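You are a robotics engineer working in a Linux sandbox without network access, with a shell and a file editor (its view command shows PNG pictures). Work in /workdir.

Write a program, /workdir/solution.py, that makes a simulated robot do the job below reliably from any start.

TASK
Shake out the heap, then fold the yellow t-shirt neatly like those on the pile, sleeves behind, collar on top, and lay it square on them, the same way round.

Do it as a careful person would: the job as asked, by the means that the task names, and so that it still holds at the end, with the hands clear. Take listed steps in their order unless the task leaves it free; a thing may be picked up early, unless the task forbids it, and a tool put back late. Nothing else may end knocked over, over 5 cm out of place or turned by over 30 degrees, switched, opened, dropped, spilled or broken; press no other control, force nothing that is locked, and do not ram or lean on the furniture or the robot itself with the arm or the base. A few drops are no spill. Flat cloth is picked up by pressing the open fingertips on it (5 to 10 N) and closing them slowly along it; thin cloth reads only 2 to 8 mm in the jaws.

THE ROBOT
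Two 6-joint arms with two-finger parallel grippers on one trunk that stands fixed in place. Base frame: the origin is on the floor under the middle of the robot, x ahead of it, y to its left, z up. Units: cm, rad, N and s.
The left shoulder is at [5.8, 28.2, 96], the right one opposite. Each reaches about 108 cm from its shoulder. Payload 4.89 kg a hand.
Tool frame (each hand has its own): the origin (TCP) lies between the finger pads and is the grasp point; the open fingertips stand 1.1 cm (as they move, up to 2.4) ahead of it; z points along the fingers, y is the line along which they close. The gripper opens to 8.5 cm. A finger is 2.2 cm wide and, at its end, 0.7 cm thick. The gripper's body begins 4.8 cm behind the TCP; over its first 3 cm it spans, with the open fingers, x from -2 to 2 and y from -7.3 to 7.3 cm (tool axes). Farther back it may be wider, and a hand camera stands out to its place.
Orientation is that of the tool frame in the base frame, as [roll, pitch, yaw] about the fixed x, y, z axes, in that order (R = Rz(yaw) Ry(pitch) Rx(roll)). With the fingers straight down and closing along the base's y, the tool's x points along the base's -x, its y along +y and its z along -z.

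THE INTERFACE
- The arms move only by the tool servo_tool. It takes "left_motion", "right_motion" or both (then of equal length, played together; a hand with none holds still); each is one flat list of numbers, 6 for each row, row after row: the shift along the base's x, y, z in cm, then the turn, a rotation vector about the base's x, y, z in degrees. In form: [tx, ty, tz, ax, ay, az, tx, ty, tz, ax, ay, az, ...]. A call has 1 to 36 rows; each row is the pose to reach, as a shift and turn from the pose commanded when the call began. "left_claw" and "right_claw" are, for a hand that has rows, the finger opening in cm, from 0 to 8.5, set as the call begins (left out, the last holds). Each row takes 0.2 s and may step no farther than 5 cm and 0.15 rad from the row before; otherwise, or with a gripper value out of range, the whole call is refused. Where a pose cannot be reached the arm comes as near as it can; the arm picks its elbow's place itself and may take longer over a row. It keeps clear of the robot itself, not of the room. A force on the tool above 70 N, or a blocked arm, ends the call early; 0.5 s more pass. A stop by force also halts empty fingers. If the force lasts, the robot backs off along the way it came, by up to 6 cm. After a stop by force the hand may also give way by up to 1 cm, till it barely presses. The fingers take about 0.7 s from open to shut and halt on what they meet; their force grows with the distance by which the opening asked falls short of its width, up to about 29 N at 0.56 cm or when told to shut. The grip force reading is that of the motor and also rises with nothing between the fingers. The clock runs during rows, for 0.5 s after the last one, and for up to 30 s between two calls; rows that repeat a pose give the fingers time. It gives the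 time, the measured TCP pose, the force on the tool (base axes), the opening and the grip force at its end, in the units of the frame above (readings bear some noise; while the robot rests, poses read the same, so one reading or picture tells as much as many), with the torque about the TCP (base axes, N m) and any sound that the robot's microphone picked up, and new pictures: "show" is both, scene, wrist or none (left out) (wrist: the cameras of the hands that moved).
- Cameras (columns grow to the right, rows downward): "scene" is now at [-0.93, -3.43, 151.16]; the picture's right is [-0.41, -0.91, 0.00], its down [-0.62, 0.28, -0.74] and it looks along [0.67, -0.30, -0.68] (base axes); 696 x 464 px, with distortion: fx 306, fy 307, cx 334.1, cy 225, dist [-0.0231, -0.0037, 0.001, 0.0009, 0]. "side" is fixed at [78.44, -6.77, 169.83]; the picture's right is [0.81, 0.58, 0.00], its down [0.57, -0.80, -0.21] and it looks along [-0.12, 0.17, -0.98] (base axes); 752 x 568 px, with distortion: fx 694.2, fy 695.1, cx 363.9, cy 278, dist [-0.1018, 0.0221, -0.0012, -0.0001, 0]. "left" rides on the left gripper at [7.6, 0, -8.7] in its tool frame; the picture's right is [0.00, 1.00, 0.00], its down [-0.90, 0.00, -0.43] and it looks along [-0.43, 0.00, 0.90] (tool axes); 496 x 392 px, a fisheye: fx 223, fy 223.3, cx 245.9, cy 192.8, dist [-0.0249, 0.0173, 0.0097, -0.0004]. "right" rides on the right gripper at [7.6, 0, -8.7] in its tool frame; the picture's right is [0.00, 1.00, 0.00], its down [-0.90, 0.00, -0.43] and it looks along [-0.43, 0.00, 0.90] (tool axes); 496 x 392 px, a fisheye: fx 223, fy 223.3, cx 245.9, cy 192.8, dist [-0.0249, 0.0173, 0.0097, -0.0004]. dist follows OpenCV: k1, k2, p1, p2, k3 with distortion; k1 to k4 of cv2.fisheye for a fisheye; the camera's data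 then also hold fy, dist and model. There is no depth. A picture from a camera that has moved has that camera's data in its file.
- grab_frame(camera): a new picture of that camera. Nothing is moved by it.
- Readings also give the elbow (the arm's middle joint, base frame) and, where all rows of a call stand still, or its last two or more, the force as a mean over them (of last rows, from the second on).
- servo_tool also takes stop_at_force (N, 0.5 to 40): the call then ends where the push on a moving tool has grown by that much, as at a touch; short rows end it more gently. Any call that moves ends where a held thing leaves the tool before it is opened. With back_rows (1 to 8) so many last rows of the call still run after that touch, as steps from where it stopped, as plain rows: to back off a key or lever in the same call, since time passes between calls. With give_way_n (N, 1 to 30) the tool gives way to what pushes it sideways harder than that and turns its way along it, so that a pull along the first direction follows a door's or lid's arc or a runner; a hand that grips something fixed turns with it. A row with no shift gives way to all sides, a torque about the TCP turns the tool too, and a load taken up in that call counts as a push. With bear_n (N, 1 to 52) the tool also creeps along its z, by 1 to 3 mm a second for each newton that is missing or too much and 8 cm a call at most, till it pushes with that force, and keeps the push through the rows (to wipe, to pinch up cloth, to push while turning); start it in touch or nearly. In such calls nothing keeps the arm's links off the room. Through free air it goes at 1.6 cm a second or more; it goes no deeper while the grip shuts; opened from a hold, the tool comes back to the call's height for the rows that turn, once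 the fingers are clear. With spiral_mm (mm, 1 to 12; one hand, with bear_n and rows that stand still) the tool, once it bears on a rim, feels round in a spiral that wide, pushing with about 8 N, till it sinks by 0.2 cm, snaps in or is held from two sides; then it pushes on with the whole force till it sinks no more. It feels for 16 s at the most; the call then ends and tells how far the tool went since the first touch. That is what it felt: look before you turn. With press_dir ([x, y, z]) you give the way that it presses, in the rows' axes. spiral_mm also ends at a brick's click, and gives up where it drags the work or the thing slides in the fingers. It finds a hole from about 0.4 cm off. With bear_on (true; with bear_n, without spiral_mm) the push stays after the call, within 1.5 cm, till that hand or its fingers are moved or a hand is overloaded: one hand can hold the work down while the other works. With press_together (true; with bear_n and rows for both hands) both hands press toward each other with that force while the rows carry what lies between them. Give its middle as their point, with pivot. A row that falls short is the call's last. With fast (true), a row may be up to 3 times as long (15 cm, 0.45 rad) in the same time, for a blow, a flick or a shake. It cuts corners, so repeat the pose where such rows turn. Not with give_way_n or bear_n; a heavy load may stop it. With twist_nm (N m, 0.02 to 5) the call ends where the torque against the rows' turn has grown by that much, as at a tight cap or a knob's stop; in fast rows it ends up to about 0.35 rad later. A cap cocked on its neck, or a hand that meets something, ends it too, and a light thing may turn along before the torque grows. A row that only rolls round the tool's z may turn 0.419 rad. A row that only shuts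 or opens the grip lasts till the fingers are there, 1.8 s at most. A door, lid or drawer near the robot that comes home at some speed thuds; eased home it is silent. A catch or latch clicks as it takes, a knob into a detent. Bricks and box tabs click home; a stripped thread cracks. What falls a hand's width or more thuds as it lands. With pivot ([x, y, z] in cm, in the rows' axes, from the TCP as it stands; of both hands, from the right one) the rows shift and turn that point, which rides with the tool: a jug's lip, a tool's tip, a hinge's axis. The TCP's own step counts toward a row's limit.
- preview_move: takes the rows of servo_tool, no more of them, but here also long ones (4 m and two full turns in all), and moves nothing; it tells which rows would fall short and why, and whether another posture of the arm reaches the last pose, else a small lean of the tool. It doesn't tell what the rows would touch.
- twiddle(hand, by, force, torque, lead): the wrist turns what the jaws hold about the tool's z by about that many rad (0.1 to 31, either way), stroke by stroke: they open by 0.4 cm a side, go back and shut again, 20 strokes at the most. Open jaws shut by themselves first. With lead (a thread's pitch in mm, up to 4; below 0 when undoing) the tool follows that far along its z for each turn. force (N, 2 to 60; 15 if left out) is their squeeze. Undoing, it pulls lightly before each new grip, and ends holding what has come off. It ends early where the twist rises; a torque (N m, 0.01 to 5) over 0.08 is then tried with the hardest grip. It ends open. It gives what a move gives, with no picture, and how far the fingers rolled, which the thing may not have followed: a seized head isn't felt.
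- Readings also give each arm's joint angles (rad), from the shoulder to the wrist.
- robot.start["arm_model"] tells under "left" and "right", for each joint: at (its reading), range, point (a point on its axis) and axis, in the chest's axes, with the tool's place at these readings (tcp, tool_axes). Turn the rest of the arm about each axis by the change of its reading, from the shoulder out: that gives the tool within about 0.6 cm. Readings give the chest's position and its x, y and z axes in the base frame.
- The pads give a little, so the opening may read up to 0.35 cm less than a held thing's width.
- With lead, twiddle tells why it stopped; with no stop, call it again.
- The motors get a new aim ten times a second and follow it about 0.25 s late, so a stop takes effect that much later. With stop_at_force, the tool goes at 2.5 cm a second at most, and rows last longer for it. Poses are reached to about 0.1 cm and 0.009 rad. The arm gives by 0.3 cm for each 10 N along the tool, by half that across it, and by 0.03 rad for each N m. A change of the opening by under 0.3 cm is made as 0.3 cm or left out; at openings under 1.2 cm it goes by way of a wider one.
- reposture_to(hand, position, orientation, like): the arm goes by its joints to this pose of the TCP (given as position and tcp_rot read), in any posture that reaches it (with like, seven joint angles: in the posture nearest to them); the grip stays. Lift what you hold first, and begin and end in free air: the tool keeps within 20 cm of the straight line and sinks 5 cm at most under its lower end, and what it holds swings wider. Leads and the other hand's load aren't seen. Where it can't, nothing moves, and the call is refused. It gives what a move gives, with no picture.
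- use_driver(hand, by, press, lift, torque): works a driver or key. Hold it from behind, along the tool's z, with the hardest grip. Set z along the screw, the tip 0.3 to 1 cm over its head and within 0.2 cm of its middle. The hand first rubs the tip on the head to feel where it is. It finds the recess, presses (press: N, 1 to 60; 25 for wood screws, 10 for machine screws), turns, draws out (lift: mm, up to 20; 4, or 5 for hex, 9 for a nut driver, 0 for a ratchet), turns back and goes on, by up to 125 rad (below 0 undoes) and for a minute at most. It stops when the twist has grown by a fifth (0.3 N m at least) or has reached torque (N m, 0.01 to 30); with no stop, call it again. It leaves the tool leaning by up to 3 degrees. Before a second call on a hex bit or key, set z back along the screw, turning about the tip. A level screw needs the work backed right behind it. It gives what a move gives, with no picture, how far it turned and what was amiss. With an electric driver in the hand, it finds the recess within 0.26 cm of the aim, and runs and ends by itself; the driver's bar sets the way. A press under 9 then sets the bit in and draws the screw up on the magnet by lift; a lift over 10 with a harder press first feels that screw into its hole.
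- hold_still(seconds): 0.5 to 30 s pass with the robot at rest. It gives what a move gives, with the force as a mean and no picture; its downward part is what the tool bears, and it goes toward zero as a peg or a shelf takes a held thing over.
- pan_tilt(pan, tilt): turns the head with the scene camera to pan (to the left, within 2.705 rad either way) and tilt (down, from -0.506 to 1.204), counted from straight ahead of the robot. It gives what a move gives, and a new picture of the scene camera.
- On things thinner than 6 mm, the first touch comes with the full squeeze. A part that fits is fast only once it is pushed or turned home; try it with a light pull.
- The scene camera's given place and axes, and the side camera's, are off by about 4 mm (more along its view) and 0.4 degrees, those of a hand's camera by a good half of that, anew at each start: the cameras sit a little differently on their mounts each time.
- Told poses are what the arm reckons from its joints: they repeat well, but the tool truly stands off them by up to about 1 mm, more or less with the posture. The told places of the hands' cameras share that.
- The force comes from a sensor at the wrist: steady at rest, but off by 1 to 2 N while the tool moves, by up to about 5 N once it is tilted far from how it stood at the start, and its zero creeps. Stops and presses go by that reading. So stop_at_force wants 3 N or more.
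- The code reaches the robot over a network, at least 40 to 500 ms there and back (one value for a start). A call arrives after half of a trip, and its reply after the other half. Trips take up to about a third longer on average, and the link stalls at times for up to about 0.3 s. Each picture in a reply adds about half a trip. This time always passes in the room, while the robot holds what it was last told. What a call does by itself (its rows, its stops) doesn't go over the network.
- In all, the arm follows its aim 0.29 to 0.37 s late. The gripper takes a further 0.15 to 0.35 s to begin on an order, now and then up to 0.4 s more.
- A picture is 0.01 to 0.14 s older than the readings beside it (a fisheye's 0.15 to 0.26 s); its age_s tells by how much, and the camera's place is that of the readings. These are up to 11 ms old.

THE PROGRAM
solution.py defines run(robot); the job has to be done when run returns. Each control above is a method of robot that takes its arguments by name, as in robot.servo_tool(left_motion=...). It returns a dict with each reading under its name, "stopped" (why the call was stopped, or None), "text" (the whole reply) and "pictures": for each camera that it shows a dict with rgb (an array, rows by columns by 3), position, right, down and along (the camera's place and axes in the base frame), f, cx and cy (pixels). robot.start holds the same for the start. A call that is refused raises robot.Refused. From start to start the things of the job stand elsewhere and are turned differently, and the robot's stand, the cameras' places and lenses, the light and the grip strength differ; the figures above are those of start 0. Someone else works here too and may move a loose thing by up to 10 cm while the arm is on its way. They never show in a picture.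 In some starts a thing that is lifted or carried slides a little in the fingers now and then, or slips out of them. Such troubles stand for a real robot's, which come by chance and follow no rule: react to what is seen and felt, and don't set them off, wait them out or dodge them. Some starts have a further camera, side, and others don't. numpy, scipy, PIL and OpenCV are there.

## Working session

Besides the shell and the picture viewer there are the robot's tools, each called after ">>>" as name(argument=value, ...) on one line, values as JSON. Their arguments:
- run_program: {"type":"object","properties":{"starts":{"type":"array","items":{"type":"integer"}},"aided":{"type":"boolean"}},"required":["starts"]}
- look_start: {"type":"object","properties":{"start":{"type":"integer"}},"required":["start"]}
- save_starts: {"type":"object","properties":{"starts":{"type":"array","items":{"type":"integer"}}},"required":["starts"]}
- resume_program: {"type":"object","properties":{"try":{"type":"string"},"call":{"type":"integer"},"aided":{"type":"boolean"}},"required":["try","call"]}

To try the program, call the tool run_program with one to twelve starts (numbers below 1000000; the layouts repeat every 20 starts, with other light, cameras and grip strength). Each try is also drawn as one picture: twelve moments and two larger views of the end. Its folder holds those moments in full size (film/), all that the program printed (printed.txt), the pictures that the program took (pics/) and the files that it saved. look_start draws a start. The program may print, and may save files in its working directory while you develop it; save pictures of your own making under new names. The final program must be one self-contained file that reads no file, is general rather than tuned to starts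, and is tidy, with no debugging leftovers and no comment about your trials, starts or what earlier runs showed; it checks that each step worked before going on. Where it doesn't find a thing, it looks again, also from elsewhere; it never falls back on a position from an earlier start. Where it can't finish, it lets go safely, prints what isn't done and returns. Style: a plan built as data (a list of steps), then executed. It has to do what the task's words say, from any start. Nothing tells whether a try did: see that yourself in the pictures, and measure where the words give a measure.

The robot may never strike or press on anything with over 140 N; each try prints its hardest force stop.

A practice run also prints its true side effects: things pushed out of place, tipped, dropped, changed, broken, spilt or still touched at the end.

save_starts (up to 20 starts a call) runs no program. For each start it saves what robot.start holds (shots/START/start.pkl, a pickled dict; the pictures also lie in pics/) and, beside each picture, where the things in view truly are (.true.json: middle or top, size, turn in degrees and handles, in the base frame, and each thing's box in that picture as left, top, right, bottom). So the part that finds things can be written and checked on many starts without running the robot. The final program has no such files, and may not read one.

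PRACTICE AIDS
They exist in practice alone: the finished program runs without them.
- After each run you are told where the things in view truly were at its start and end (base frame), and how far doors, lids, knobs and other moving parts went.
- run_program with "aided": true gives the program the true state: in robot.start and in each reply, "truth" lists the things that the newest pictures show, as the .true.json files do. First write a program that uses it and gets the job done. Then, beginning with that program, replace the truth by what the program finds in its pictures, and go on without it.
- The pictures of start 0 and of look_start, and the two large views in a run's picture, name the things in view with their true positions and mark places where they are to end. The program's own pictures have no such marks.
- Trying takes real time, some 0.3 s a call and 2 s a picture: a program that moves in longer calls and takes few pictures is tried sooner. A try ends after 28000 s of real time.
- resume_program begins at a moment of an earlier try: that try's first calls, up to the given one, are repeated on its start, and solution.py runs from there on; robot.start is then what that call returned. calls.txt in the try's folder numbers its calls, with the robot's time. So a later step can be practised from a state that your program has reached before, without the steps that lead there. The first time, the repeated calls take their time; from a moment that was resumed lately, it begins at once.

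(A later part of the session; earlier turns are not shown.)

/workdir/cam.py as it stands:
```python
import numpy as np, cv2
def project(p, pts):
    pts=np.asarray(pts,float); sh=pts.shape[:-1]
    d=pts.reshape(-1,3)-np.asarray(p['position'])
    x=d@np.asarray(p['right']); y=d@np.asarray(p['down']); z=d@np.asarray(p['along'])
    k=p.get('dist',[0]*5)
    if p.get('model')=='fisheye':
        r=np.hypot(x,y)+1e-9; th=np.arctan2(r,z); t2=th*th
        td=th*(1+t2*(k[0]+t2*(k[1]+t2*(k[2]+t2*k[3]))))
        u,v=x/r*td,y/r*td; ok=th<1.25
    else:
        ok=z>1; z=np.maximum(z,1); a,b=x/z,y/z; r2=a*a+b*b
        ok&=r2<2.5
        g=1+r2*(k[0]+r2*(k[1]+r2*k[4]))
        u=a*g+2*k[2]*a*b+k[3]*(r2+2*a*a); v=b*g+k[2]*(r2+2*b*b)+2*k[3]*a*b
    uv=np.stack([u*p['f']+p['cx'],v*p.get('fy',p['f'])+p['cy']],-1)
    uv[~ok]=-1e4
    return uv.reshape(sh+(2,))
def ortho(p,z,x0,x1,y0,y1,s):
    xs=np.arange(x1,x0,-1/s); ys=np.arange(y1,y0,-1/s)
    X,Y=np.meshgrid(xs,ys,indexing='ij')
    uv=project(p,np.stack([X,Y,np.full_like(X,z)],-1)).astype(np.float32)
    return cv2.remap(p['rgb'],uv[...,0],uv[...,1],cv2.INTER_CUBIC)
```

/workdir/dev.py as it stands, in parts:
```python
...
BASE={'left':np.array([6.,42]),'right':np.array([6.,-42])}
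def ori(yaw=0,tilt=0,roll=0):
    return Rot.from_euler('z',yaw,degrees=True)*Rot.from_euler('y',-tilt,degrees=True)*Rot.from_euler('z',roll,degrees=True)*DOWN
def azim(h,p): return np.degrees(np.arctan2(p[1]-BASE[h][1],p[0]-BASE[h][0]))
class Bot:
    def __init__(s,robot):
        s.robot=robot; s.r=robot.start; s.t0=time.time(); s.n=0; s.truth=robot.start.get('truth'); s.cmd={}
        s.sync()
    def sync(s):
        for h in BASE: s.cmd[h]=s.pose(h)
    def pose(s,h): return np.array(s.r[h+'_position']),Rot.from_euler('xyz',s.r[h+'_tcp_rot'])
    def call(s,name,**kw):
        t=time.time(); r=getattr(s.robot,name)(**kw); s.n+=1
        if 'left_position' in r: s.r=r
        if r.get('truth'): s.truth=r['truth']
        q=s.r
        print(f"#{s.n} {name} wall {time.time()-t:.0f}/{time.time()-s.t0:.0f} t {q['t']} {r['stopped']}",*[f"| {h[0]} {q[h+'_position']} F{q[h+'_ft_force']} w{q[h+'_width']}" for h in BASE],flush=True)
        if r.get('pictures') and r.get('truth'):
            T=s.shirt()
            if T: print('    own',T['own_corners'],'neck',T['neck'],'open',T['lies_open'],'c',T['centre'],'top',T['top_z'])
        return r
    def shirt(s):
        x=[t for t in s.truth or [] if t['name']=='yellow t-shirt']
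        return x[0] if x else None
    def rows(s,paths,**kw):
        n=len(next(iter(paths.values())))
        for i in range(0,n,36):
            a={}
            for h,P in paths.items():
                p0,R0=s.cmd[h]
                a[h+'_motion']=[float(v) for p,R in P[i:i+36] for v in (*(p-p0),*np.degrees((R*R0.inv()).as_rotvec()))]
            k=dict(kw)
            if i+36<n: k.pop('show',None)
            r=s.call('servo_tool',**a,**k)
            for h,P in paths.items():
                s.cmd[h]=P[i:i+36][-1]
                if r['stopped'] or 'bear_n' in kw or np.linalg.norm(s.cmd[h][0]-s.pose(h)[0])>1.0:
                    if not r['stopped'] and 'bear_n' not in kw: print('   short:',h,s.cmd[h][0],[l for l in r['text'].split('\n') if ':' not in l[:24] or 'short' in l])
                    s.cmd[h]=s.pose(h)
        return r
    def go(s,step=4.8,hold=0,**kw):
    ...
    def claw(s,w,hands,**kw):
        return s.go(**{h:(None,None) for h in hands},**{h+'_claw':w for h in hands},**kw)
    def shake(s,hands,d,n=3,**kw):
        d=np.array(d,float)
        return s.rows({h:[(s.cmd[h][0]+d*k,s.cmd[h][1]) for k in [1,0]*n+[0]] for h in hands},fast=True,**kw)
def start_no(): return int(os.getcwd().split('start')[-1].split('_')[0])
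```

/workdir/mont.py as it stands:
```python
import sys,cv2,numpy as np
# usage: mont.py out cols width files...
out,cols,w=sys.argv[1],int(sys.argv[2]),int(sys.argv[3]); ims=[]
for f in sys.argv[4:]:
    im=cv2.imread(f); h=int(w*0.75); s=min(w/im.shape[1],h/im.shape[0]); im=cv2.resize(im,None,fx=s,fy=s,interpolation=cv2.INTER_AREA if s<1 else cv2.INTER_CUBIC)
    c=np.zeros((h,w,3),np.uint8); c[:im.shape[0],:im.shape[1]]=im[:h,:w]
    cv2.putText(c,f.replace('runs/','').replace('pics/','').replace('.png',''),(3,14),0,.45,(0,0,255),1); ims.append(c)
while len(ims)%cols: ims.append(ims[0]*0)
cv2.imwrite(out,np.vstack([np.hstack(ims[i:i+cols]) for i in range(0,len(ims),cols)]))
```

View /workdir/tmp/a.png

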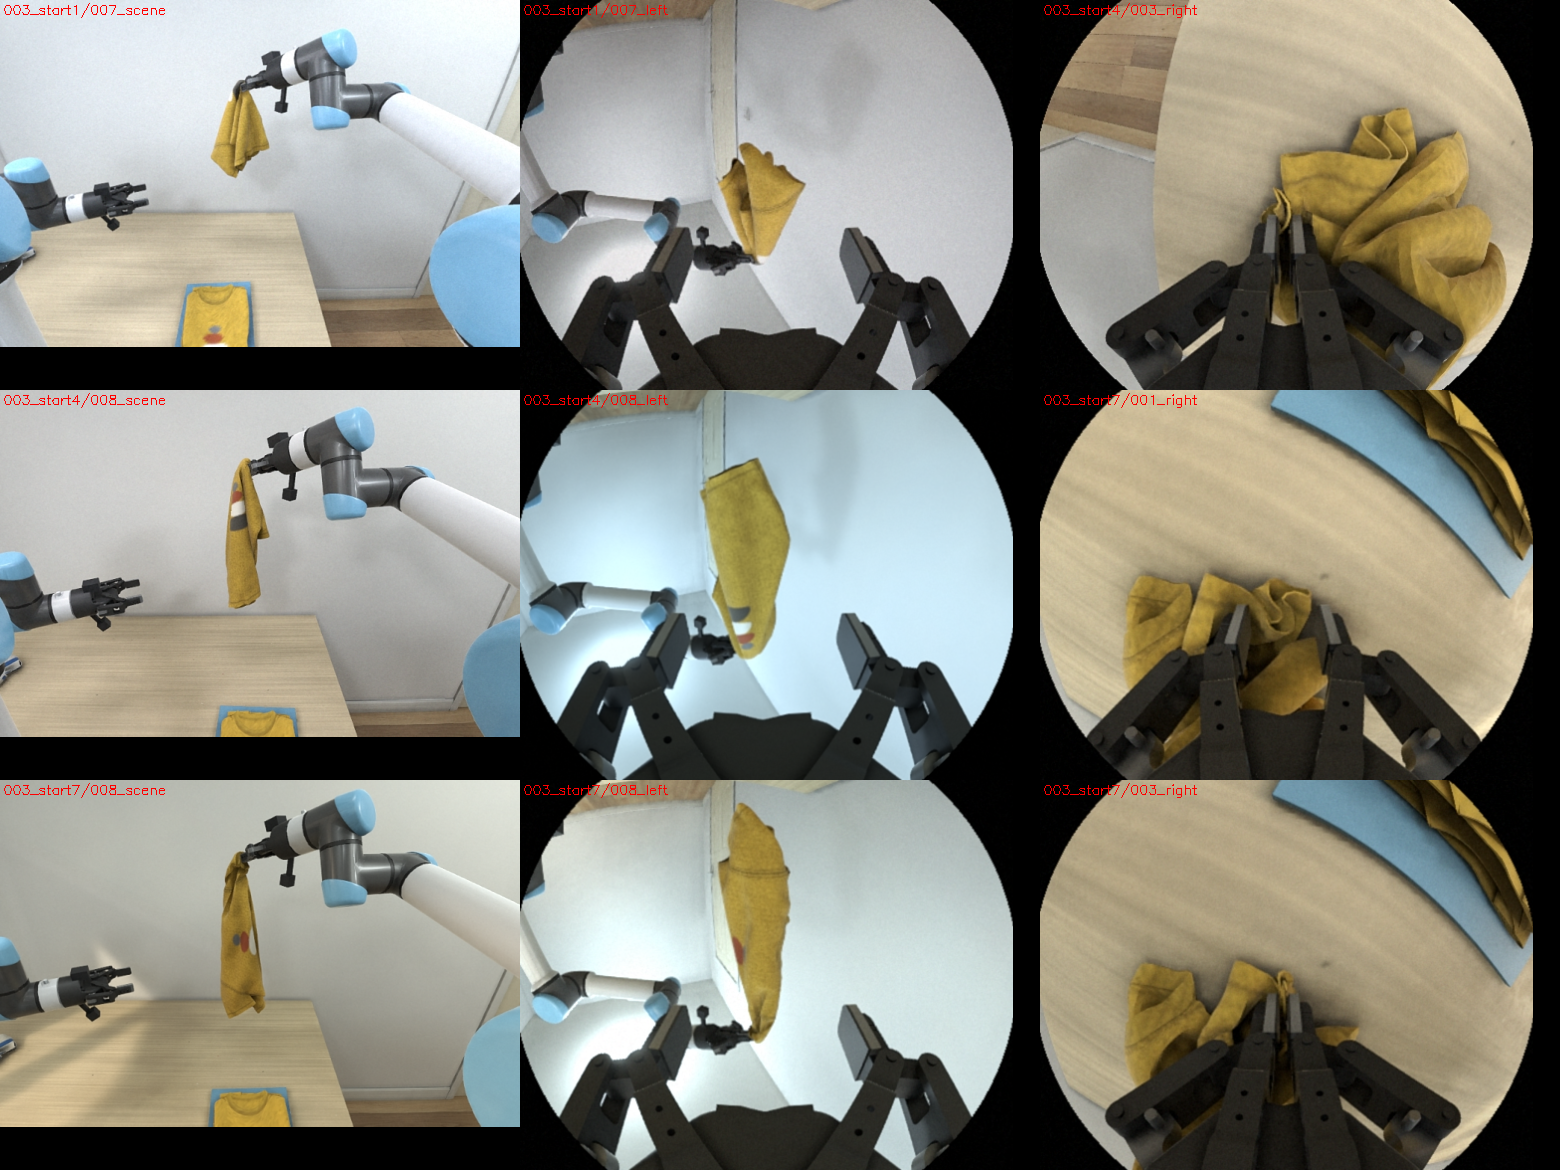

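```bash
cd /workdir; python3 - <<'E'
import re
s=open('dev.py').read()
s=s.replace('''        print(f"#{s.n} {name} wall {time.time()-t:.0f}/{time.time()-s.t0:.0f} t {q['t']} {r['stopped']}",*[f"| {h[0]} {q[h+'_position']} F{q[h+'_ft_force']} w{q[h+'_width']}" for h in BASE],flush=True)
        if r.get('pictures') and r.get('truth'):
            T=s.shirt()
            if T: print('    own',T['own_corners'],'neck',T['neck'],'open',T['lies_open'],'c',T['centre'],'top',T['top_z'])''','''        log(f"#{s.n} {name} wall {time.time()-t:.0f}/{time.time()-s.t0:.0f} t {q['t']} {r['stopped']}",*[f"| {h[0]} {q[h+'_position']} F{q[h+'_ft_force']} w{q[h+'_width']}" for h in BASE])
        if r.get('truth'):
            T=s.shirt()
            if T: log('    own',T['own_corners'],'neck',T['neck'],'open',T['lies_open'],'c',T['centre'],'top',T['top_z'])''')
s=s.replace("print('   short:'","log('   short:'")
s=s.replace("class Bot:","def log(*a):\n    with open('log.txt','a') as f: print(*a,file=f)\nclass Bot:")
s+='''
import cv2, pickle
from cam import project
ZT=74.0
def topview(p,c,half=45,s=4,z=74.5):
    g=np.arange(-half*s,half*s)/s
    X,Y=np.meshgrid(c[0]-g,c[1]-g,indexing='ij')
    uv=project(p,np.stack([X,Y,np.full_like(X,z)],-1)).astype(np.float32)
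    return cv2.remap(p['rgb'],uv[...,0],uv[...,1],cv2.INTER_CUBIC),X,Y
def yellow(im):
    f=cv2.GaussianBlur(im.astype(np.float32),(0,0),0.7)+4
    return (f[...,2]/f[...,1]<0.52)&(f[...,1]>0.6*f[...,0])&(f[...,0]>35)
def shirt_mask(im,X,Y,pile):
    from scipy import ndimage as ndi
    m=yellow(im)&~((abs(X-pile[0])<17)&(abs(Y-pile[1])<16))
    m=ndi.binary_fill_holes(ndi.binary_closing(m,iterations=2))
    lab,n=ndi.label(m)
    return lab==1+np.argmax(ndi.sum(m,lab,range(1,n+1)))
def tilt_for(h,p):
    r=np.linalg.norm(np.array(p[:2])-BASE[h])
    for t in range(0,91,5):
        a=np.radians(t); z=p[2]+24.2*np.cos(a)-10*np.sin(a)-96
        if abs(z)<79 and np.sqrt(79**2-z*z)+10*np.cos(a)+24.2*np.sin(a)>r: return t
    return 70
def pinch(b,G,w=4.0):
    """G: hand -> (xy,R)"""
    b.go(**{h:[([p[0],p[1],88],R)] for h,(p,R) in G.items()},**{h+'_claw':w for h in G})
    b.go(**{h:[([p[0],p[1],76.8],R)] for h,(p,R) in G.items()},step=3.5)
    b.go(**{h:(None,None) for h in G},bear_n=6,hold=1)
    b.go(**{h:(None,None) for h in G},bear_n=6,**{h+'_claw':0 for h in G})
def look(b,h,c,tag,z=120):
    p=[c[0]+1,c[1],z]
    r=b.go(**{h:[([*b.cmd[h][0][:2],max(b.cmd[h][0][2],90)],None),(p,ori(0,tilt_for(h,p)))]},**{h+'_claw':8.5},show='wrist',hold=1)
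    im,X,Y=topview(r['pictures'][h],c)
    cv2.imwrite(f'top_{tag}.png',im[:,:,::-1])
    pickle.dump((r['pictures'][h],b.truth,c),open(f'top_{tag}.pkl','wb'))
    return im,X,Y
'''
open('dev.py','w').write(s)
E
cat > solution.py <<'E'
import sys; sys.path.insert(0,'/workdir')
from dev import *
def air_grab(b,h,idx,back=16):
    b.call('grab_frame',camera='scene')
    p=np.array(b.shirt()['own_corners'][idx]); yaw=azim(h,p)+(-20 if h=='left' else 20); R=ori(yaw,72); z=R.apply([0,0,1])
    b.go(**{h:[(p-z*back,R)]},**{h+'_claw':8.5},show='scene')
    T=b.shirt(); p=np.array(T['own_corners'][idx]); u=np.array(T['centre'])-p; p=p+u/np.linalg.norm(u)*1.5
    b.go(**{h:[(p-z*8,R),(p,R)]},step=3,show='both')
    b.claw(0,[h],show='both')
def run(robot):
    b=Bot(robot); k=start_no(); T=b.shirt(); c=np.array(T['centre']); v=k//20
    log('begin',time.time())
    pile=np.array([t for t in b.truth if t['name']=='shirt board'][0]['centre'])
    if v in (1,2):
        pair=(0,1) if v==1 else (3,2)
        h='right'; p=c; R=ori(azim(h,p),tilt_for(h,[*p[:2],85]))
        b.go(right=[([p[0],p[1],95],R),([p[0],p[1],85],R)],right_claw=6); b.claw(0,[h])
        b.call('pan_tilt',pan=0.1,tilt=0.5)
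        b.go(right=[([p[0],p[1],100],R),([68,10,135],ori(45,70))],left=[([55,40,110],ori(-30,30)),([50,40,112],ori(-50,72))])
        own=np.array(b.shirt()['own_corners']); i=min(pair,key=lambda j:own[j][2]); j=sum(pair)-i
        air_grab(b,'left',i)
        b.go(right=([56,-10,135],None),right_claw=8.5)
        b.go(left=([68,14,148],ori(-30,80)),right=([52,-15,120],ori(55,72)),step=3.5,hold=3)
        air_grab(b,'right',j)
        d=30 if v==1 else 46
        y=pile[1]+(19 if v==1 else 15)
        x=pile[0]+28
        b.go(left=([x,y+d,130],ori(-10,70)),right=([x,y,130],ori(35,70)),step=3.5,show='scene')
        b.shake(['left','right'],[-12,0,-6],2,show='scene')
        b.go(left=([x+2,y+d,120],None),right=([x+2,y,120],None),hold=3,show='scene')
        b.go(left=[([x-44,y+d,80],ori(-10,0)),([x-48,y+d,77.5],None)],right=[([x-44,y,80],ori(35,0)),([x-48,y,77.5],None)],step=3.5,show='scene')
        b.claw(5,['left','right'])
        b.go(left=([x-48,y+d,90],None),right=([x-48,y,90],None))
        b.go(right=([45,-30,105],ori()))
        look(b,'left',[x-24,y+d/2],'flat')
    else:
        b.go(right=([45,-40,105],ori()))
        h='left'; cc=c
        W=np.array([pile[0]+14,pile[1]+45])
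        for it in range(3):
            im,X,Y=look(b,h,cc,it)
            m=shirt_mask(im,X,Y,pile); P=np.c_[X[m],Y[m]]; cen=P.mean(0)
            if it==0: p=P[np.argmax(P@np.array([-1,.3]))]
            else: p=P[np.argmax(np.linalg.norm(P-last,axis=1))]
            q=P[np.linalg.norm(P-p,axis=1)<4].mean(0); u=(q-p)/np.linalg.norm(q-p); p=p+u*2
            t=tilt_for(h,[*p,76]); yaw=azim(h,p)
            pinch(b,{h:(p,ori(yaw,t))})
            s=W+[22,0]; e=W-[26,0]
            b.go(left=[([*p,100],None),([*s,140],ori(0,60))],show='wrist')
            b.shake([h],[0,12,-6] if v==3 else [-12,0,-6],2)
            b.go(left=[([*s,124],None),([*(e+[4,0]),80],ori(0,0)),([*e,77.5],None)],step=3.5)
            b.claw(5,[h]); last=e; cc=W
        look(b,h,cc,3)
    log('end',time.time())
E
```

```text
(no output)
```

>>> run_program(starts=[32,27,24,52,47,51,60,62,65,81,83,89], aided=true)

```text
start 32: the program ran to its end; ended at 55 s after 22 calls; force stops 0; side effects: paint tee on the floor; picture: runs/004_start32/film.png
truly, at the start (base frame, cm): yellow t-shirt middle [82.8, -17.1, 77.5], its own corners (two of the hem, then the upper outer ends) [[84.6, -9.3, 74.2], [85.2, -17.2, 74.2], [72.7, -17.2, 74.1], [90.9, -12.3, 74.3]], the middle of its top edge [76.2, -25.5, 74.2], 18% lying open; folded yellow t-shirt middle [50.8, -2.9, 77.9], turned -87.0 degrees; folded yellow t-shirt middle [51.8, -2.2, 75.8], turned -89.0 degrees; shirt board middle [51.3, -2.6, 74.4], turned -88.0 degrees
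truly, at the end (base frame, cm): yellow t-shirt middle [26.2, 36.9, 1.6], its own corners (two of the hem, then the upper outer ends) [[34.0, 25.2, 0.2], [36.6, 16.7, 0.5], [9.2, 36.5, 0.2], [33.0, 55.9, 0.8]], the middle of its top edge [18.9, 51.3, 0.4], 38% lying open; folded yellow t-shirt middle [50.8, -2.9, 77.9], turned -87.0 degrees; folded yellow t-shirt middle [51.8, -2.2, 75.8], turned -89.0 degrees; shirt board middle [51.3, -2.6, 74.4], turned -88.0 degrees

start 27: the program ran to its end; ended at 54 s after 22 calls; force stops 0; side effects: none; picture: runs/004_start27/film.png
truly, at the start (base frame, cm): yellow t-shirt middle [80.1, -4.8, 77.5], its own corners (two of the hem, then the upper outer ends) [[81.2, 3.1, 74.2], [82.5, -4.7, 74.2], [70.1, -5.8, 74.1], [87.8, 0.7, 74.3]], the middle of its top edge [74.3, -13.7, 74.2], 18% lying open; folded yellow t-shirt middle [45.7, -0.8, 77.9], turned -87.0 degrees; folded yellow t-shirt middle [46.7, -0.1, 75.8], turned -90.0 degrees; shirt board middle [46.3, -0.5, 74.4], turned -88.0 degrees
truly, at the end (base frame, cm): yellow t-shirt middle [34.3, 34.0, 75.4], its own corners (two of the hem, then the upper outer ends) [[32.5, 51.9, 76.5], [29.5, 25.2, 75.3], [39.2, 13.2, 74.1], [30.0, 49.2, 77.5]], the middle of its top edge [41.6, 37.0, 74.2], 33% lying open; folded yellow t-shirt middle [45.7, -0.8, 77.9], turned -87.0 degrees; folded yellow t-shirt middle [46.7, -0.1, 75.8], turned -90.0 degrees; shirt board middle [46.3, -0.5, 74.4], turned -88.0 degrees

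start 24: the program ran to its end; ended at 54 s after 22 calls; force stops 0; side effects: none; picture: runs/004_start24/film.png
truly, at the start (base frame, cm): yellow t-shirt middle [75.7, -11.2, 77.5], its own corners (two of the hem, then the upper outer ends) [[73.0, -3.7, 74.2], [77.7, -10.0, 74.2], [67.2, -16.7, 74.1], [79.9, -2.9, 74.3]], the middle of its top edge [74.6, -21.8, 74.2], 18% lying open; folded yellow t-shirt middle [41.1, -0.6, 77.9], turned -91.0 degrees; folded yellow t-shirt middle [42.0, -0.4, 75.8], turned -94.0 degrees; shirt board middle [41.7, -0.4, 74.4], turned -92.0 degrees
truly, at the end (base frame, cm): yellow t-shirt middle [34.0, 32.7, 75.6], its own corners (two of the hem, then the upper outer ends) [[42.5, 50.9, 75.1], [32.1, 22.8, 79.3], [43.9, 11.9, 74.6], [34.1, 49.2, 75.4]], the middle of its top edge [26.2, 26.4, 75.3], 34% lying open; folded yellow t-shirt middle [41.1, -0.6, 77.9], turned -91.0 degrees; folded yellow t-shirt middle [42.0, -0.4, 75.8], turned -94.0 degrees; shirt board middle [41.7, -0.4, 74.4], turned -92.0 degrees

start 52: the program ran to its end; ended at 55 s after 22 calls; force stops 0; side effects: paint tee on the floor; picture: runs/004_start52/film.png
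truly, at the start (base frame, cm): yellow t-shirt middle [82.8, -17.1, 77.5], its own corners (two of the hem, then the upper outer ends) [[84.6, -9.3, 74.2], [85.2, -17.2, 74.2], [72.7, -17.2, 74.1], [90.9, -12.3, 74.3]], the middle of its top edge [76.2, -25.5, 74.2], 18% lying open; folded yellow t-shirt middle [50.8, -2.9, 77.9], turned -87.0 degrees; folded yellow t-shirt middle [51.8, -2.2, 75.8], turned -89.0 degrees; shirt board middle [51.3, -2.6, 74.4], turned -88.0 degrees
truly, at the end (base frame, cm): yellow t-shirt middle [28.6, 21.5, 1.8], its own corners (two of the hem, then the upper outer ends) [[32.4, 13.7, 3.8], [37.4, 10.0, 0.2], [18.1, 0.8, 5.1], [33.1, 44.4, 1.0]], the middle of its top edge [15.1, 25.5, 0.2], 46% lying open; folded yellow t-shirt middle [50.8, -2.9, 77.9], turned -87.0 degrees; folded yellow t-shirt middle [51.8, -2.2, 75.8], turned -89.0 degrees; shirt board middle [51.3, -2.6, 74.4], turned -88.0 degrees

start 47: the program ran to its end; ended at 66 s after 22 calls; force stops 0; side effects: none; picture: runs/004_start47/film.png
truly, at the start (base frame, cm): yellow t-shirt middle [80.1, -4.8, 77.5], its own corners (two of the hem, then the upper outer ends) [[81.2, 3.2, 74.2], [82.5, -4.6, 74.2], [70.1, -5.8, 74.1], [87.8, 0.7, 74.3]], the middle of its top edge [74.3, -13.7, 74.2], 18% lying open; folded yellow t-shirt middle [45.7, -0.7, 77.9], turned -87.0 degrees; folded yellow t-shirt middle [46.7, -0.1, 75.8], turned -90.0 degrees; shirt board middle [46.3, -0.4, 74.4], turned -88.0 degrees
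truly, at the end (base frame, cm): yellow t-shirt middle [31.6, 34.1, 75.3], its own corners (two of the hem, then the upper outer ends) [[46.6, 33.6, 74.2], [23.6, 12.8, 71.1], [25.7, 14.2, 73.7], [25.6, 62.9, 75.7]], the middle of its top edge [34.7, 39.2, 74.6], 33% lying open; folded yellow t-shirt middle [45.7, -0.7, 77.9], turned -87.0 degrees; folded yellow t-shirt middle [46.7, -0.1, 75.8], turned -90.0 degrees; shirt board middle [46.3, -0.4, 74.4], turned -88.0 degrees

start 51: the program ran to its end; ended at 61 s after 22 calls; force stops 0; side effects: none; picture: runs/004_start51/film.png
truly, at the start (base frame, cm): yellow t-shirt middle [81.6, -7.6, 77.5], its own corners (two of the hem, then the upper outer ends) [[80.4, 0.3, 74.2], [83.9, -6.8, 74.2], [72.3, -11.5, 74.1], [87.4, -0.2, 74.3]], the middle of its top edge [78.6, -17.9, 74.2], 18% lying open; folded yellow t-shirt middle [46.3, 1.7, 77.9], turned -88.0 degrees; folded yellow t-shirt middle [47.2, 2.2, 75.8], turned -90.0 degrees; shirt board middle [46.8, 2.0, 74.4], turned -89.0 degrees
truly, at the end (base frame, cm): yellow t-shirt middle [36.5, 38.4, 74.4], its own corners (two of the hem, then the upper outer ends) [[60.0, 51.3, 74.2], [54.0, 16.9, 74.2], [27.7, 15.4, 74.4], [29.8, 66.0, 74.1]], the middle of its top edge [35.0, 40.5, 74.2], 69% lying open; folded yellow t-shirt middle [46.3, 1.7, 77.9], turned -88.0 degrees; folded yellow t-shirt middle [47.2, 2.2, 75.8], turned -90.0 degrees; shirt board middle [46.8, 2.0, 74.4], turned -89.0 degrees

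start 60: the program ran to its end; ended at 92 s after 29 calls; force stops 0; side effects: none; picture: runs/004_start60/film.png
truly, at the start (base frame, cm): yellow t-shirt middle [81.3, -6.7, 77.5], its own corners (two of the hem, then the upper outer ends) [[81.1, 1.3, 74.2], [83.6, -6.2, 74.2], [71.6, -9.4, 74.1], [87.9, 0.0, 74.3]], the middle of its top edge [77.0, -16.5, 74.2], 18% lying open; folded yellow t-shirt middle [48.5, 13.1, 77.9], turned -88.0 degrees; folded yellow t-shirt middle [49.4, 13.7, 75.8], turned -90.0 degrees; shirt board middle [49.0, 13.4, 74.4], turned -89.0 degrees
truly, at the end (base frame, cm): yellow t-shirt middle [62.6, 56.4, 75.4], its own corners (two of the hem, then the upper outer ends) [[37.4, 59.3, 77.8], [59.0, 62.9, 74.2], [85.1, 52.6, 75.0], [69.5, 51.6, 74.1]], the middle of its top edge [77.0, 58.6, 74.2], 36% lying open

start 62: the program ran to its end; ended at 85 s after 29 calls; force stops 0; side effects: none; picture: runs/004_start62/film.png
truly, at the start (base frame, cm): yellow t-shirt middle [73.2, -1.3, 77.5], its own corners (two of the hem, then the upper outer ends) [[75.1, 6.5, 74.2], [75.6, -1.4, 74.2], [63.1, -1.3, 74.1], [81.3, 3.4, 74.3]], the middle of its top edge [66.5, -9.6, 74.2], 18% lying open; folded yellow t-shirt middle [40.3, 12.3, 77.9], turned -90.0 degrees; folded yellow t-shirt middle [41.2, 12.5, 75.8], turned -93.0 degrees; shirt board middle [40.9, 12.5, 74.4], turned -92.0 degrees
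truly, at the end (base frame, cm): yellow t-shirt middle [48.3, 58.9, 75.2], its own corners (two of the hem, then the upper outer ends) [[74.7, 61.2, 74.2], [60.0, 50.1, 76.4], [30.8, 58.8, 78.1], [64.2, 60.0, 74.7]], the middle of its top edge [38.6, 49.0, 74.2], 37% lying open

start 65: the program ran to its end; ended at 93 s after 29 calls; force stops 0; side effects: none; picture: runs/004_start65/film.png
truly, at the start (base frame, cm): yellow t-shirt middle [75.1, 7.2, 77.5], its own corners (two of the hem, then the upper outer ends) [[75.3, 15.2, 74.2], [77.5, 7.6, 74.2], [65.2, 5.2, 74.1], [82.1, 13.5, 74.3]], the middle of its top edge [70.2, -2.3, 74.2], 18% lying open; folded yellow t-shirt middle [42.8, 18.3, 77.9], turned -97.0 degrees; folded yellow t-shirt middle [43.7, 18.0, 75.8], turned -99.0 degrees; shirt board middle [43.4, 18.5, 74.4], turned -98.0 degrees
truly, at the end (base frame, cm): yellow t-shirt middle [54.1, 65.2, 75.3], its own corners (two of the hem, then the upper outer ends) [[33.1, 56.9, 74.2], [35.5, 61.4, 76.7], [70.6, 71.2, 76.9], [68.8, 56.7, 74.3]], the middle of its top edge [72.0, 67.2, 74.8], 35% lying open

start 81: the program ran to its end; ended at 86 s after 29 calls; force stops 0; side effects: none; picture: runs/004_start81/film.png
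truly, at the start (base frame, cm): yellow t-shirt middle [77.6, -9.0, 77.5], its own corners (two of the hem, then the upper outer ends) [[77.1, -1.1, 74.2], [79.9, -8.4, 74.2], [68.0, -12.1, 74.1], [84.0, -2.1, 74.3]], the middle of its top edge [73.7, -19.0, 74.2], 18% lying open; folded yellow t-shirt middle [48.2, 10.5, 77.9], turned -86.0 degrees; folded yellow t-shirt middle [49.4, 11.2, 75.8], turned -89.0 degrees; shirt board middle [48.8, 10.8, 74.4], turned -87.0 degrees
truly, at the end (base frame, cm): yellow t-shirt middle [62.3, 54.5, 75.4], its own corners (two of the hem, then the upper outer ends) [[37.3, 57.4, 78.2], [61.3, 48.0, 76.4], [81.4, 47.6, 74.1], [69.0, 64.3, 77.2]], the middle of its top edge [77.1, 62.4, 75.4], 32% lying open

start 83: the program ran to its end; ended at 77 s after 29 calls; force stops 0; side effects: none; picture: runs/004_start83/film.png
truly, at the start (base frame, cm): yellow t-shirt middle [78.8, -8.9, 77.5], its own corners (two of the hem, then the upper outer ends) [[79.7, -0.9, 74.2], [81.2, -8.7, 74.2], [68.8, -10.1, 74.1], [86.4, -3.2, 74.3]], the middle of its top edge [73.3, -17.9, 74.2], 18% lying open; folded yellow t-shirt middle [47.0, 11.9, 77.9], turned -76.0 degrees; folded yellow t-shirt middle [48.0, 13.2, 75.8], turned -78.0 degrees; shirt board middle [47.4, 12.3, 74.4], turned -77.0 degrees
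truly, at the end (base frame, cm): yellow t-shirt middle [60.1, 58.3, 75.2], its own corners (two of the hem, then the upper outer ends) [[35.4, 54.8, 76.3], [58.2, 44.8, 74.2], [78.4, 65.8, 74.1], [64.4, 59.4, 78.3]], the middle of its top edge [77.2, 62.2, 76.7], 39% lying open

start 89: the program ran to its end; ended at 87 s after 29 calls; force stops 0; side effects: none; picture: runs/004_start89/film.png
truly, at the start (base frame, cm): yellow t-shirt middle [75.0, -4.1, 77.5], its own corners (two of the hem, then the upper outer ends) [[78.2, 3.2, 74.2], [77.3, -4.6, 74.2], [65.0, -2.2, 74.1], [83.8, -1.0, 74.3]], the middle of its top edge [66.8, -11.0, 74.2], 18% lying open; folded yellow t-shirt middle [45.1, 20.3, 77.9], turned -80.0 degrees; folded yellow t-shirt middle [46.3, 21.5, 75.8], turned -83.0 degrees; shirt board middle [45.6, 20.6, 74.4], turned -81.0 degrees
truly, at the end (base frame, cm): yellow t-shirt middle [60.1, 63.7, 75.3], its own corners (two of the hem, then the upper outer ends) [[60.1, 70.1, 78.6], [35.4, 66.8, 75.1], [59.0, 65.0, 74.1], [80.0, 67.1, 74.1]], the middle of its top edge [74.7, 60.1, 74.2], 43% lying open
```

```bash
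cd /workdir; for d in runs/004*; do echo $d $(grep -E '^(begin|end)' $d/log.txt | awk '{printf "%d ", $2-1798388500}'); done; cd runs; python3 ../mont.py ../tmp/a.png 6 320 004_start{60,62,65,81,83,89}/top_1.png 004_start{60,62,65,81,83,89}/top_2.png 004_start{60,62,65,81,83,89}/top_3.png 004_start{32,27,24,52,47,51}/top_flat.png; cat 004_start27/log.txt | cut -c1-170; ls 004_start27/pics/*.png
```

```text
runs/004_start24 95 823
runs/004_start27 95 935
runs/004_start32 97 848
runs/004_start47 132 915
runs/004_start51 134 867
runs/004_start52 140 959
runs/004_start60 97 1115
runs/004_start62 137 1015
runs/004_start65 95 1181
runs/004_start81 134 1059
runs/004_start83 96 946
runs/004_start89 132 1054
begin 1798388595.9051
#1 servo_tool wall 7/7 t 3.0 None | l [62.68, 17.99, 107.43] F[1.0, 0.5, 0.7] w8.53 | r [80.07, -4.79, 85.01] F[0.7, -0.6, 0.5] w6.04
    own [[81.2, 3.1, 74.2], [82.5, -4.7, 74.2], [70.1, -5.8, 74.1], [87.8, 0.7, 74.3]] neck [74.3, -13.7, 74.2] open 0.18 c [80.2, -4.8, 77.3] top 85.1
#2 servo_tool wall 43/50 t 6.3 None | l [62.68, 18.0, 107.43] F[1.0, 0.5, 0.7] w8.53 | r [80.04, -4.8, 84.99] F[0.7, -0.7, 0.4] w0.43
    own [[81.2, 3.1, 74.2], [82.5, -4.7, 74.2], [70.1, -5.8, 74.1], [87.8, 0.7, 74.3]] neck [74.3, -13.7, 74.2] open 0.18 c [80.1, -4.8, 77.2] top 84.7
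#3 pan_tilt wall 25/75 t 7.5 None | l [62.68, 18.01, 107.43] F[0.9, 0.4, 0.7] w8.53 | r [80.04, -4.8, 84.99] F[0.8, -0.5, 0.4] w0.43
    own [[81.2, 3.1, 74.2], [82.5, -4.7, 74.2], [70.1, -5.8, 74.1], [87.8, 0.7, 74.3]] neck [74.3, -13.7, 74.2] open 0.18 c [80.1, -4.8, 77.2] top 84.7
#4 servo_tool wall 58/133 t 11.3 None | l [49.98, 40.05, 111.99] F[-1.3, 0.1, 1.1] w8.53 | r [67.99, 10.07, 135.0] F[-0.1, -0.4, -2.7] w0.4
    own [[67.1, 16.1, 110.6], [71.8, 17.5, 114.6], [70.9, 9.3, 108.2], [68.2, 22.1, 108.9]] neck [76.5, 8.1, 112.0] open 0.13 c [71.0, 13.5, 120.7] top 135.9
#5 grab_frame wall 2/135 t 11.3 None | l [49.98, 40.05, 111.99] F[-1.3, 0.1, 1.1] w8.53 | r [67.99, 10.07, 135.0] F[-0.1, -0.4, -2.7] w0.4
    own [[67.2, 15.8, 110.5], [71.8, 17.3, 114.5], [71.0, 9.0, 108.2], [68.2, 21.8, 108.8]] neck [76.6, 7.8, 112.1] open 0.12 c [71.1, 13.4, 120.7] top 135.9
#6 servo_tool wall 23/157 t 13.1 None | l [56.13, 26.27, 115.49] F[-1.7, 0.0, 1.8] w8.53 | r [67.96, 9.98, 134.99] F[0.7, -0.4, -1.5] w0.4
    own [[67.1, 15.2, 110.5], [71.7, 16.8, 114.4], [71.5, 8.4, 108.2], [67.9, 20.3, 108.5]] neck [77.0, 7.5, 112.2] open 0.12 c [71.1, 13.0, 120.7] top 135.9
#7 servo_tool wall 27/185 t 15.0 None | l [67.62, 14.91, 111.91] F[-1.7, 0.5, 1.5] w8.53 | r [67.95, 9.99, 134.99] F[0.9, -0.9, -1.4] w0.4
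    own [[68.1, 15.1, 110.4], [72.9, 16.1, 114.3], [71.6, 7.7, 108.3], [70.3, 18.6, 108.1]] neck [76.9, 6.5, 112.5] open 0.11 c [71.6, 12.5, 120.7] top 135.9
#8 servo_tool wall 51/236 t 18.6 None | l [67.62, 14.91, 111.88] F[-1.6, 0.9, 1.9] w0.4 | r [67.94, 10.0, 134.99] F[0.9, -0.7, -1.4] w0.4
    own [[69.1, 13.4, 110.1], [72.7, 14.8, 114.0], [71.5, 6.2, 108.5], [68.8, 15.1, 107.7]] neck [76.9, 5.7, 112.7] open 0.1 c [71.4, 11.6, 120.6] top 135.9
#9 servo_tool wall 38/274 t 20.4 None | l [67.62, 14.89, 111.85] F[-2.0, 0.1, 1.3] w0.4 | r [55.94, -9.92, 135.05] F[-0.2, -0.4, -1.4] w8.53
    own [[69.1, 13.4, 110.0], [69.9, 17.7, 87.0], [63.8, 13.9, 74.1], [69.1, 13.4, 106.9]] neck [66.2, 17.3, 88.9] open 0.1 c [69.0, 14.6, 94.7] top 114.3
#10 servo_tool wall 46/320 t 23.9 None | l [68.0, 14.01, 148.01] F[-1.8, -0.8, 0.6] w0.4 | r [51.96, -14.98, 120.02] F[0.0, -0.5, -0.9] w8.53
    own [[69.9, 12.8, 146.5], [71.0, 14.8, 122.6], [72.7, 14.5, 102.8], [70.0, 12.6, 143.4]] neck [67.4, 14.8, 125.1] open 0.1 c [70.4, 13.2, 130.8] top 150.9
#11 grab_frame wall 3/322 t 23.9 None | l [68.0, 14.01, 148.01] F[-1.8, -0.8, 0.6] w0.4 | r [51.96, -14.98, 120.02] F[0.0, -0.5, -0.9] w8.53
    own [[69.9, 12.8, 146.5], [71.0, 14.8, 122.6], [72.8, 14.5, 102.8], [70.0, 12.6, 143.4]] neck [67.5, 14.8, 125.1] open 0.1 c [70.4, 13.2, 130.8] top 150.9
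#12 servo_tool wall 23/346 t 25.7 None | l [68.01, 14.04, 148.01] F[-1.8, -0.6, 0.7] w0.4 | r [63.65, 1.51, 127.54] F[-0.5, -0.2, -1.2] w8.53
    own [[69.9, 12.8, 146.5], [70.9, 14.9, 122.6], [72.5, 14.7, 102.7], [70.0, 12.7, 143.4]] neck [67.3, 14.7, 125.1] open 0.1 c [70.3, 13.2, 130.8] top 150.9
#13 servo_tool wall 27/373 t 27.7 None | l [68.0, 14.01, 147.99] F[-1.7, -0.1, 0.1] w0.4 | r [70.77, 14.55, 124.06] F[-0.5, -0.8, -0.8] w8.53
    own [[69.9, 12.8, 146.5], [72.7, 16.6, 122.3], [74.8, 17.8, 103.2], [70.3, 13.1, 143.3]] neck [69.2, 17.7, 125.2] open 0.1 c [71.5, 15.0, 130.9] top 150.9
#14 servo_tool wall 95/468 t 33.5 None | l [68.0, 14.0, 147.99] F[-1.9, -0.1, -0.1] w0.4 | r [70.78, 14.62, 124.09] F[-0.4, -0.4, -1.0] w0.78
    own [[69.9, 12.8, 146.5], [71.9, 17.3, 122.0], [74.1, 18.4, 103.3], [70.3, 13.3, 143.4]] neck [69.8, 17.4, 125.4] open 0.09 c [71.2, 15.5, 130.9] top 150.8
#15 servo_tool wall 90/558 t 36.6 None | l [74.22, 48.38, 130.01] F[-1.5, -8.2, 0.9] w0.4 | r [74.19, 18.83, 129.9] F[0.2, 6.7, -0.8] w0.65
    own [[76.2, 47.9, 128.3], [76.5, 21.8, 127.9], [71.1, 15.0, 105.6], [75.6, 46.2, 126.8]] neck [75.2, 36.7, 110.7] open 0.17 c [75.8, 31.7, 124.5] top 133.6
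#16 servo_tool wall 50/608 t 38.4 None | l [74.19, 48.37, 130.0] F[-1.4, -8.7, 1.0] w0.4 | r [74.12, 18.73, 129.97] F[0.5, 7.4, -0.7] w0.65
    own [[76.2, 47.9, 128.3], [76.4, 21.8, 128.0], [70.8, 17.0, 105.0], [75.5, 46.2, 126.8]] neck [75.5, 36.7, 110.6] open 0.17 c [75.9, 31.6, 124.5] top 133.6
#17 servo_tool wall 40/648 t 40.4 None | l [76.3, 48.33, 119.99] F[-1.3, -7.9, 1.0] w0.4 | r [76.23, 18.69, 119.98] F[0.8, 6.2, -0.6] w0.65
    own [[78.3, 47.9, 118.2], [78.5, 21.7, 118.0], [74.5, 17.1, 94.8], [77.6, 46.2, 116.8]] neck [76.6, 36.8, 100.6] open 0.17 c [78.0, 31.5, 114.5] top 123.6
#18 servo_tool wall 90/738 t 44.8 None | l [31.83, 48.38, 81.31] F[1.3, -6.3, -0.3] w0.4 | r [30.25, 18.67, 80.1] F[0.0, 6.0, 0.2] w0.59
    own [[31.0, 48.5, 78.8], [29.8, 20.9, 76.7], [40.1, 13.0, 74.1], [29.3, 46.8, 78.7]] neck [40.5, 34.8, 74.2] open 0.32 c [33.7, 31.3, 77.4] top 85.1
   short: left [26.3 48.5 77.5] ["left hand out of reach, approached as far as the arm can: row 18 (row 18: the arm would meet the robot's body; short by 2.1 cm and 0.035
   short: right [26.3 18.5 77.5] ["left hand out of reach, approached as far as the arm can: row 18 (row 18: the arm would meet the robot's body; short by 2.1 cm and 0.03
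#19 servo_tool wall 34/772 t 47.0 None | l [31.83, 48.39, 81.31] F[0.8, -0.4, -0.2] w5.05 | r [30.2, 18.69, 80.12] F[0.3, -0.7, -0.3] w5.05
    own [[31.7, 49.2, 79.7], [29.5, 23.1, 75.3], [39.4, 13.0, 74.1], [29.5, 47.3, 78.3]] neck [41.0, 35.7, 74.2] open 0.32 c [34.0, 32.2, 76.0] top 82.4
#20 servo_tool wall 11/783 t 47.9 None | l [31.83, 48.39, 81.31] F[0.7, -0.6, -0.1] w5.05 | r [29.01, 18.39, 83.25] F[1.0, -1.2, -0.9] w5.05
    own [[31.7, 49.2, 79.7], [29.5, 23.1, 75.3], [39.4, 13.0, 74.1], [29.5, 47.3, 78.3]] neck [41.0, 35.7, 74.2] open 0.32 c [34.0, 32.2, 76.0] top 82.4
   short: left [26.3 48.5 90. ] ["left hand out of reach, approached as far as the arm can: row 1 (row 1: the arm would meet the robot's body; short by 3.5 cm and 0.0 rad
   short: right [26.3 18.5 90. ] ["left hand out of reach, approached as far as the arm can: row 1 (row 1: the arm would meet the robot's body; short by 3.5 cm and 0.0 ra
#21 servo_tool wall 33/815 t 51.0 None | l [31.84, 48.38, 81.31] F[1.0, 0.2, -0.1] w5.05 | r [44.96, -29.99, 105.0] F[0.5, -1.0, 0.2] w5.05
    own [[31.7, 49.2, 79.7], [29.5, 23.1, 75.3], [39.4, 13.0, 74.1], [29.5, 47.3, 78.3]] neck [41.0, 35.7, 74.2] open 0.32 c [34.0, 32.2, 76.0] top 82.4
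#22 servo_tool wall 25/840 t 54.2 None | l [51.21, 33.45, 119.97] F[0.7, -0.1, -0.6] w8.53 | r [44.97, -30.0, 105.0] F[0.8, -0.4, 0.0] w5.05
    own [[32.5, 51.9, 76.5], [29.5, 25.2, 75.3], [39.2, 13.2, 74.1], [30.0, 49.2, 77.5]] neck [41.6, 37.0, 74.2] open 0.33 c [34.3, 34.0, 75.4] top 80.8
end 1798389435.7799704
004_start27/pics/000_left.png
004_start27/pics/000_right.png
004_start27/pics/000_scene.png
004_start27/pics/000_side.png
004_start27/pics/004_scene.png
004_start27/pics/006_scene.png
004_start27/pics/007_scene.png
004_start27/pics/008_left.png
004_start27/pics/008_scene.png
004_start27/pics/009_left.png
004_start27/pics/009_scene.png
004_start27/pics/013_scene.png
004_start27/pics/014_scene.png
004_start27/pics/015_right.png
004_start27/pics/015_scene.png
004_start27/pics/016_right.png
004_start27/pics/016_scene.png
004_start27/pics/017_scene.png
004_start27/pics/018_scene.png
004_start27/pics/019_scene.png
004_start27/pics/020_scene.png
004_start27/pics/025_left.png
```

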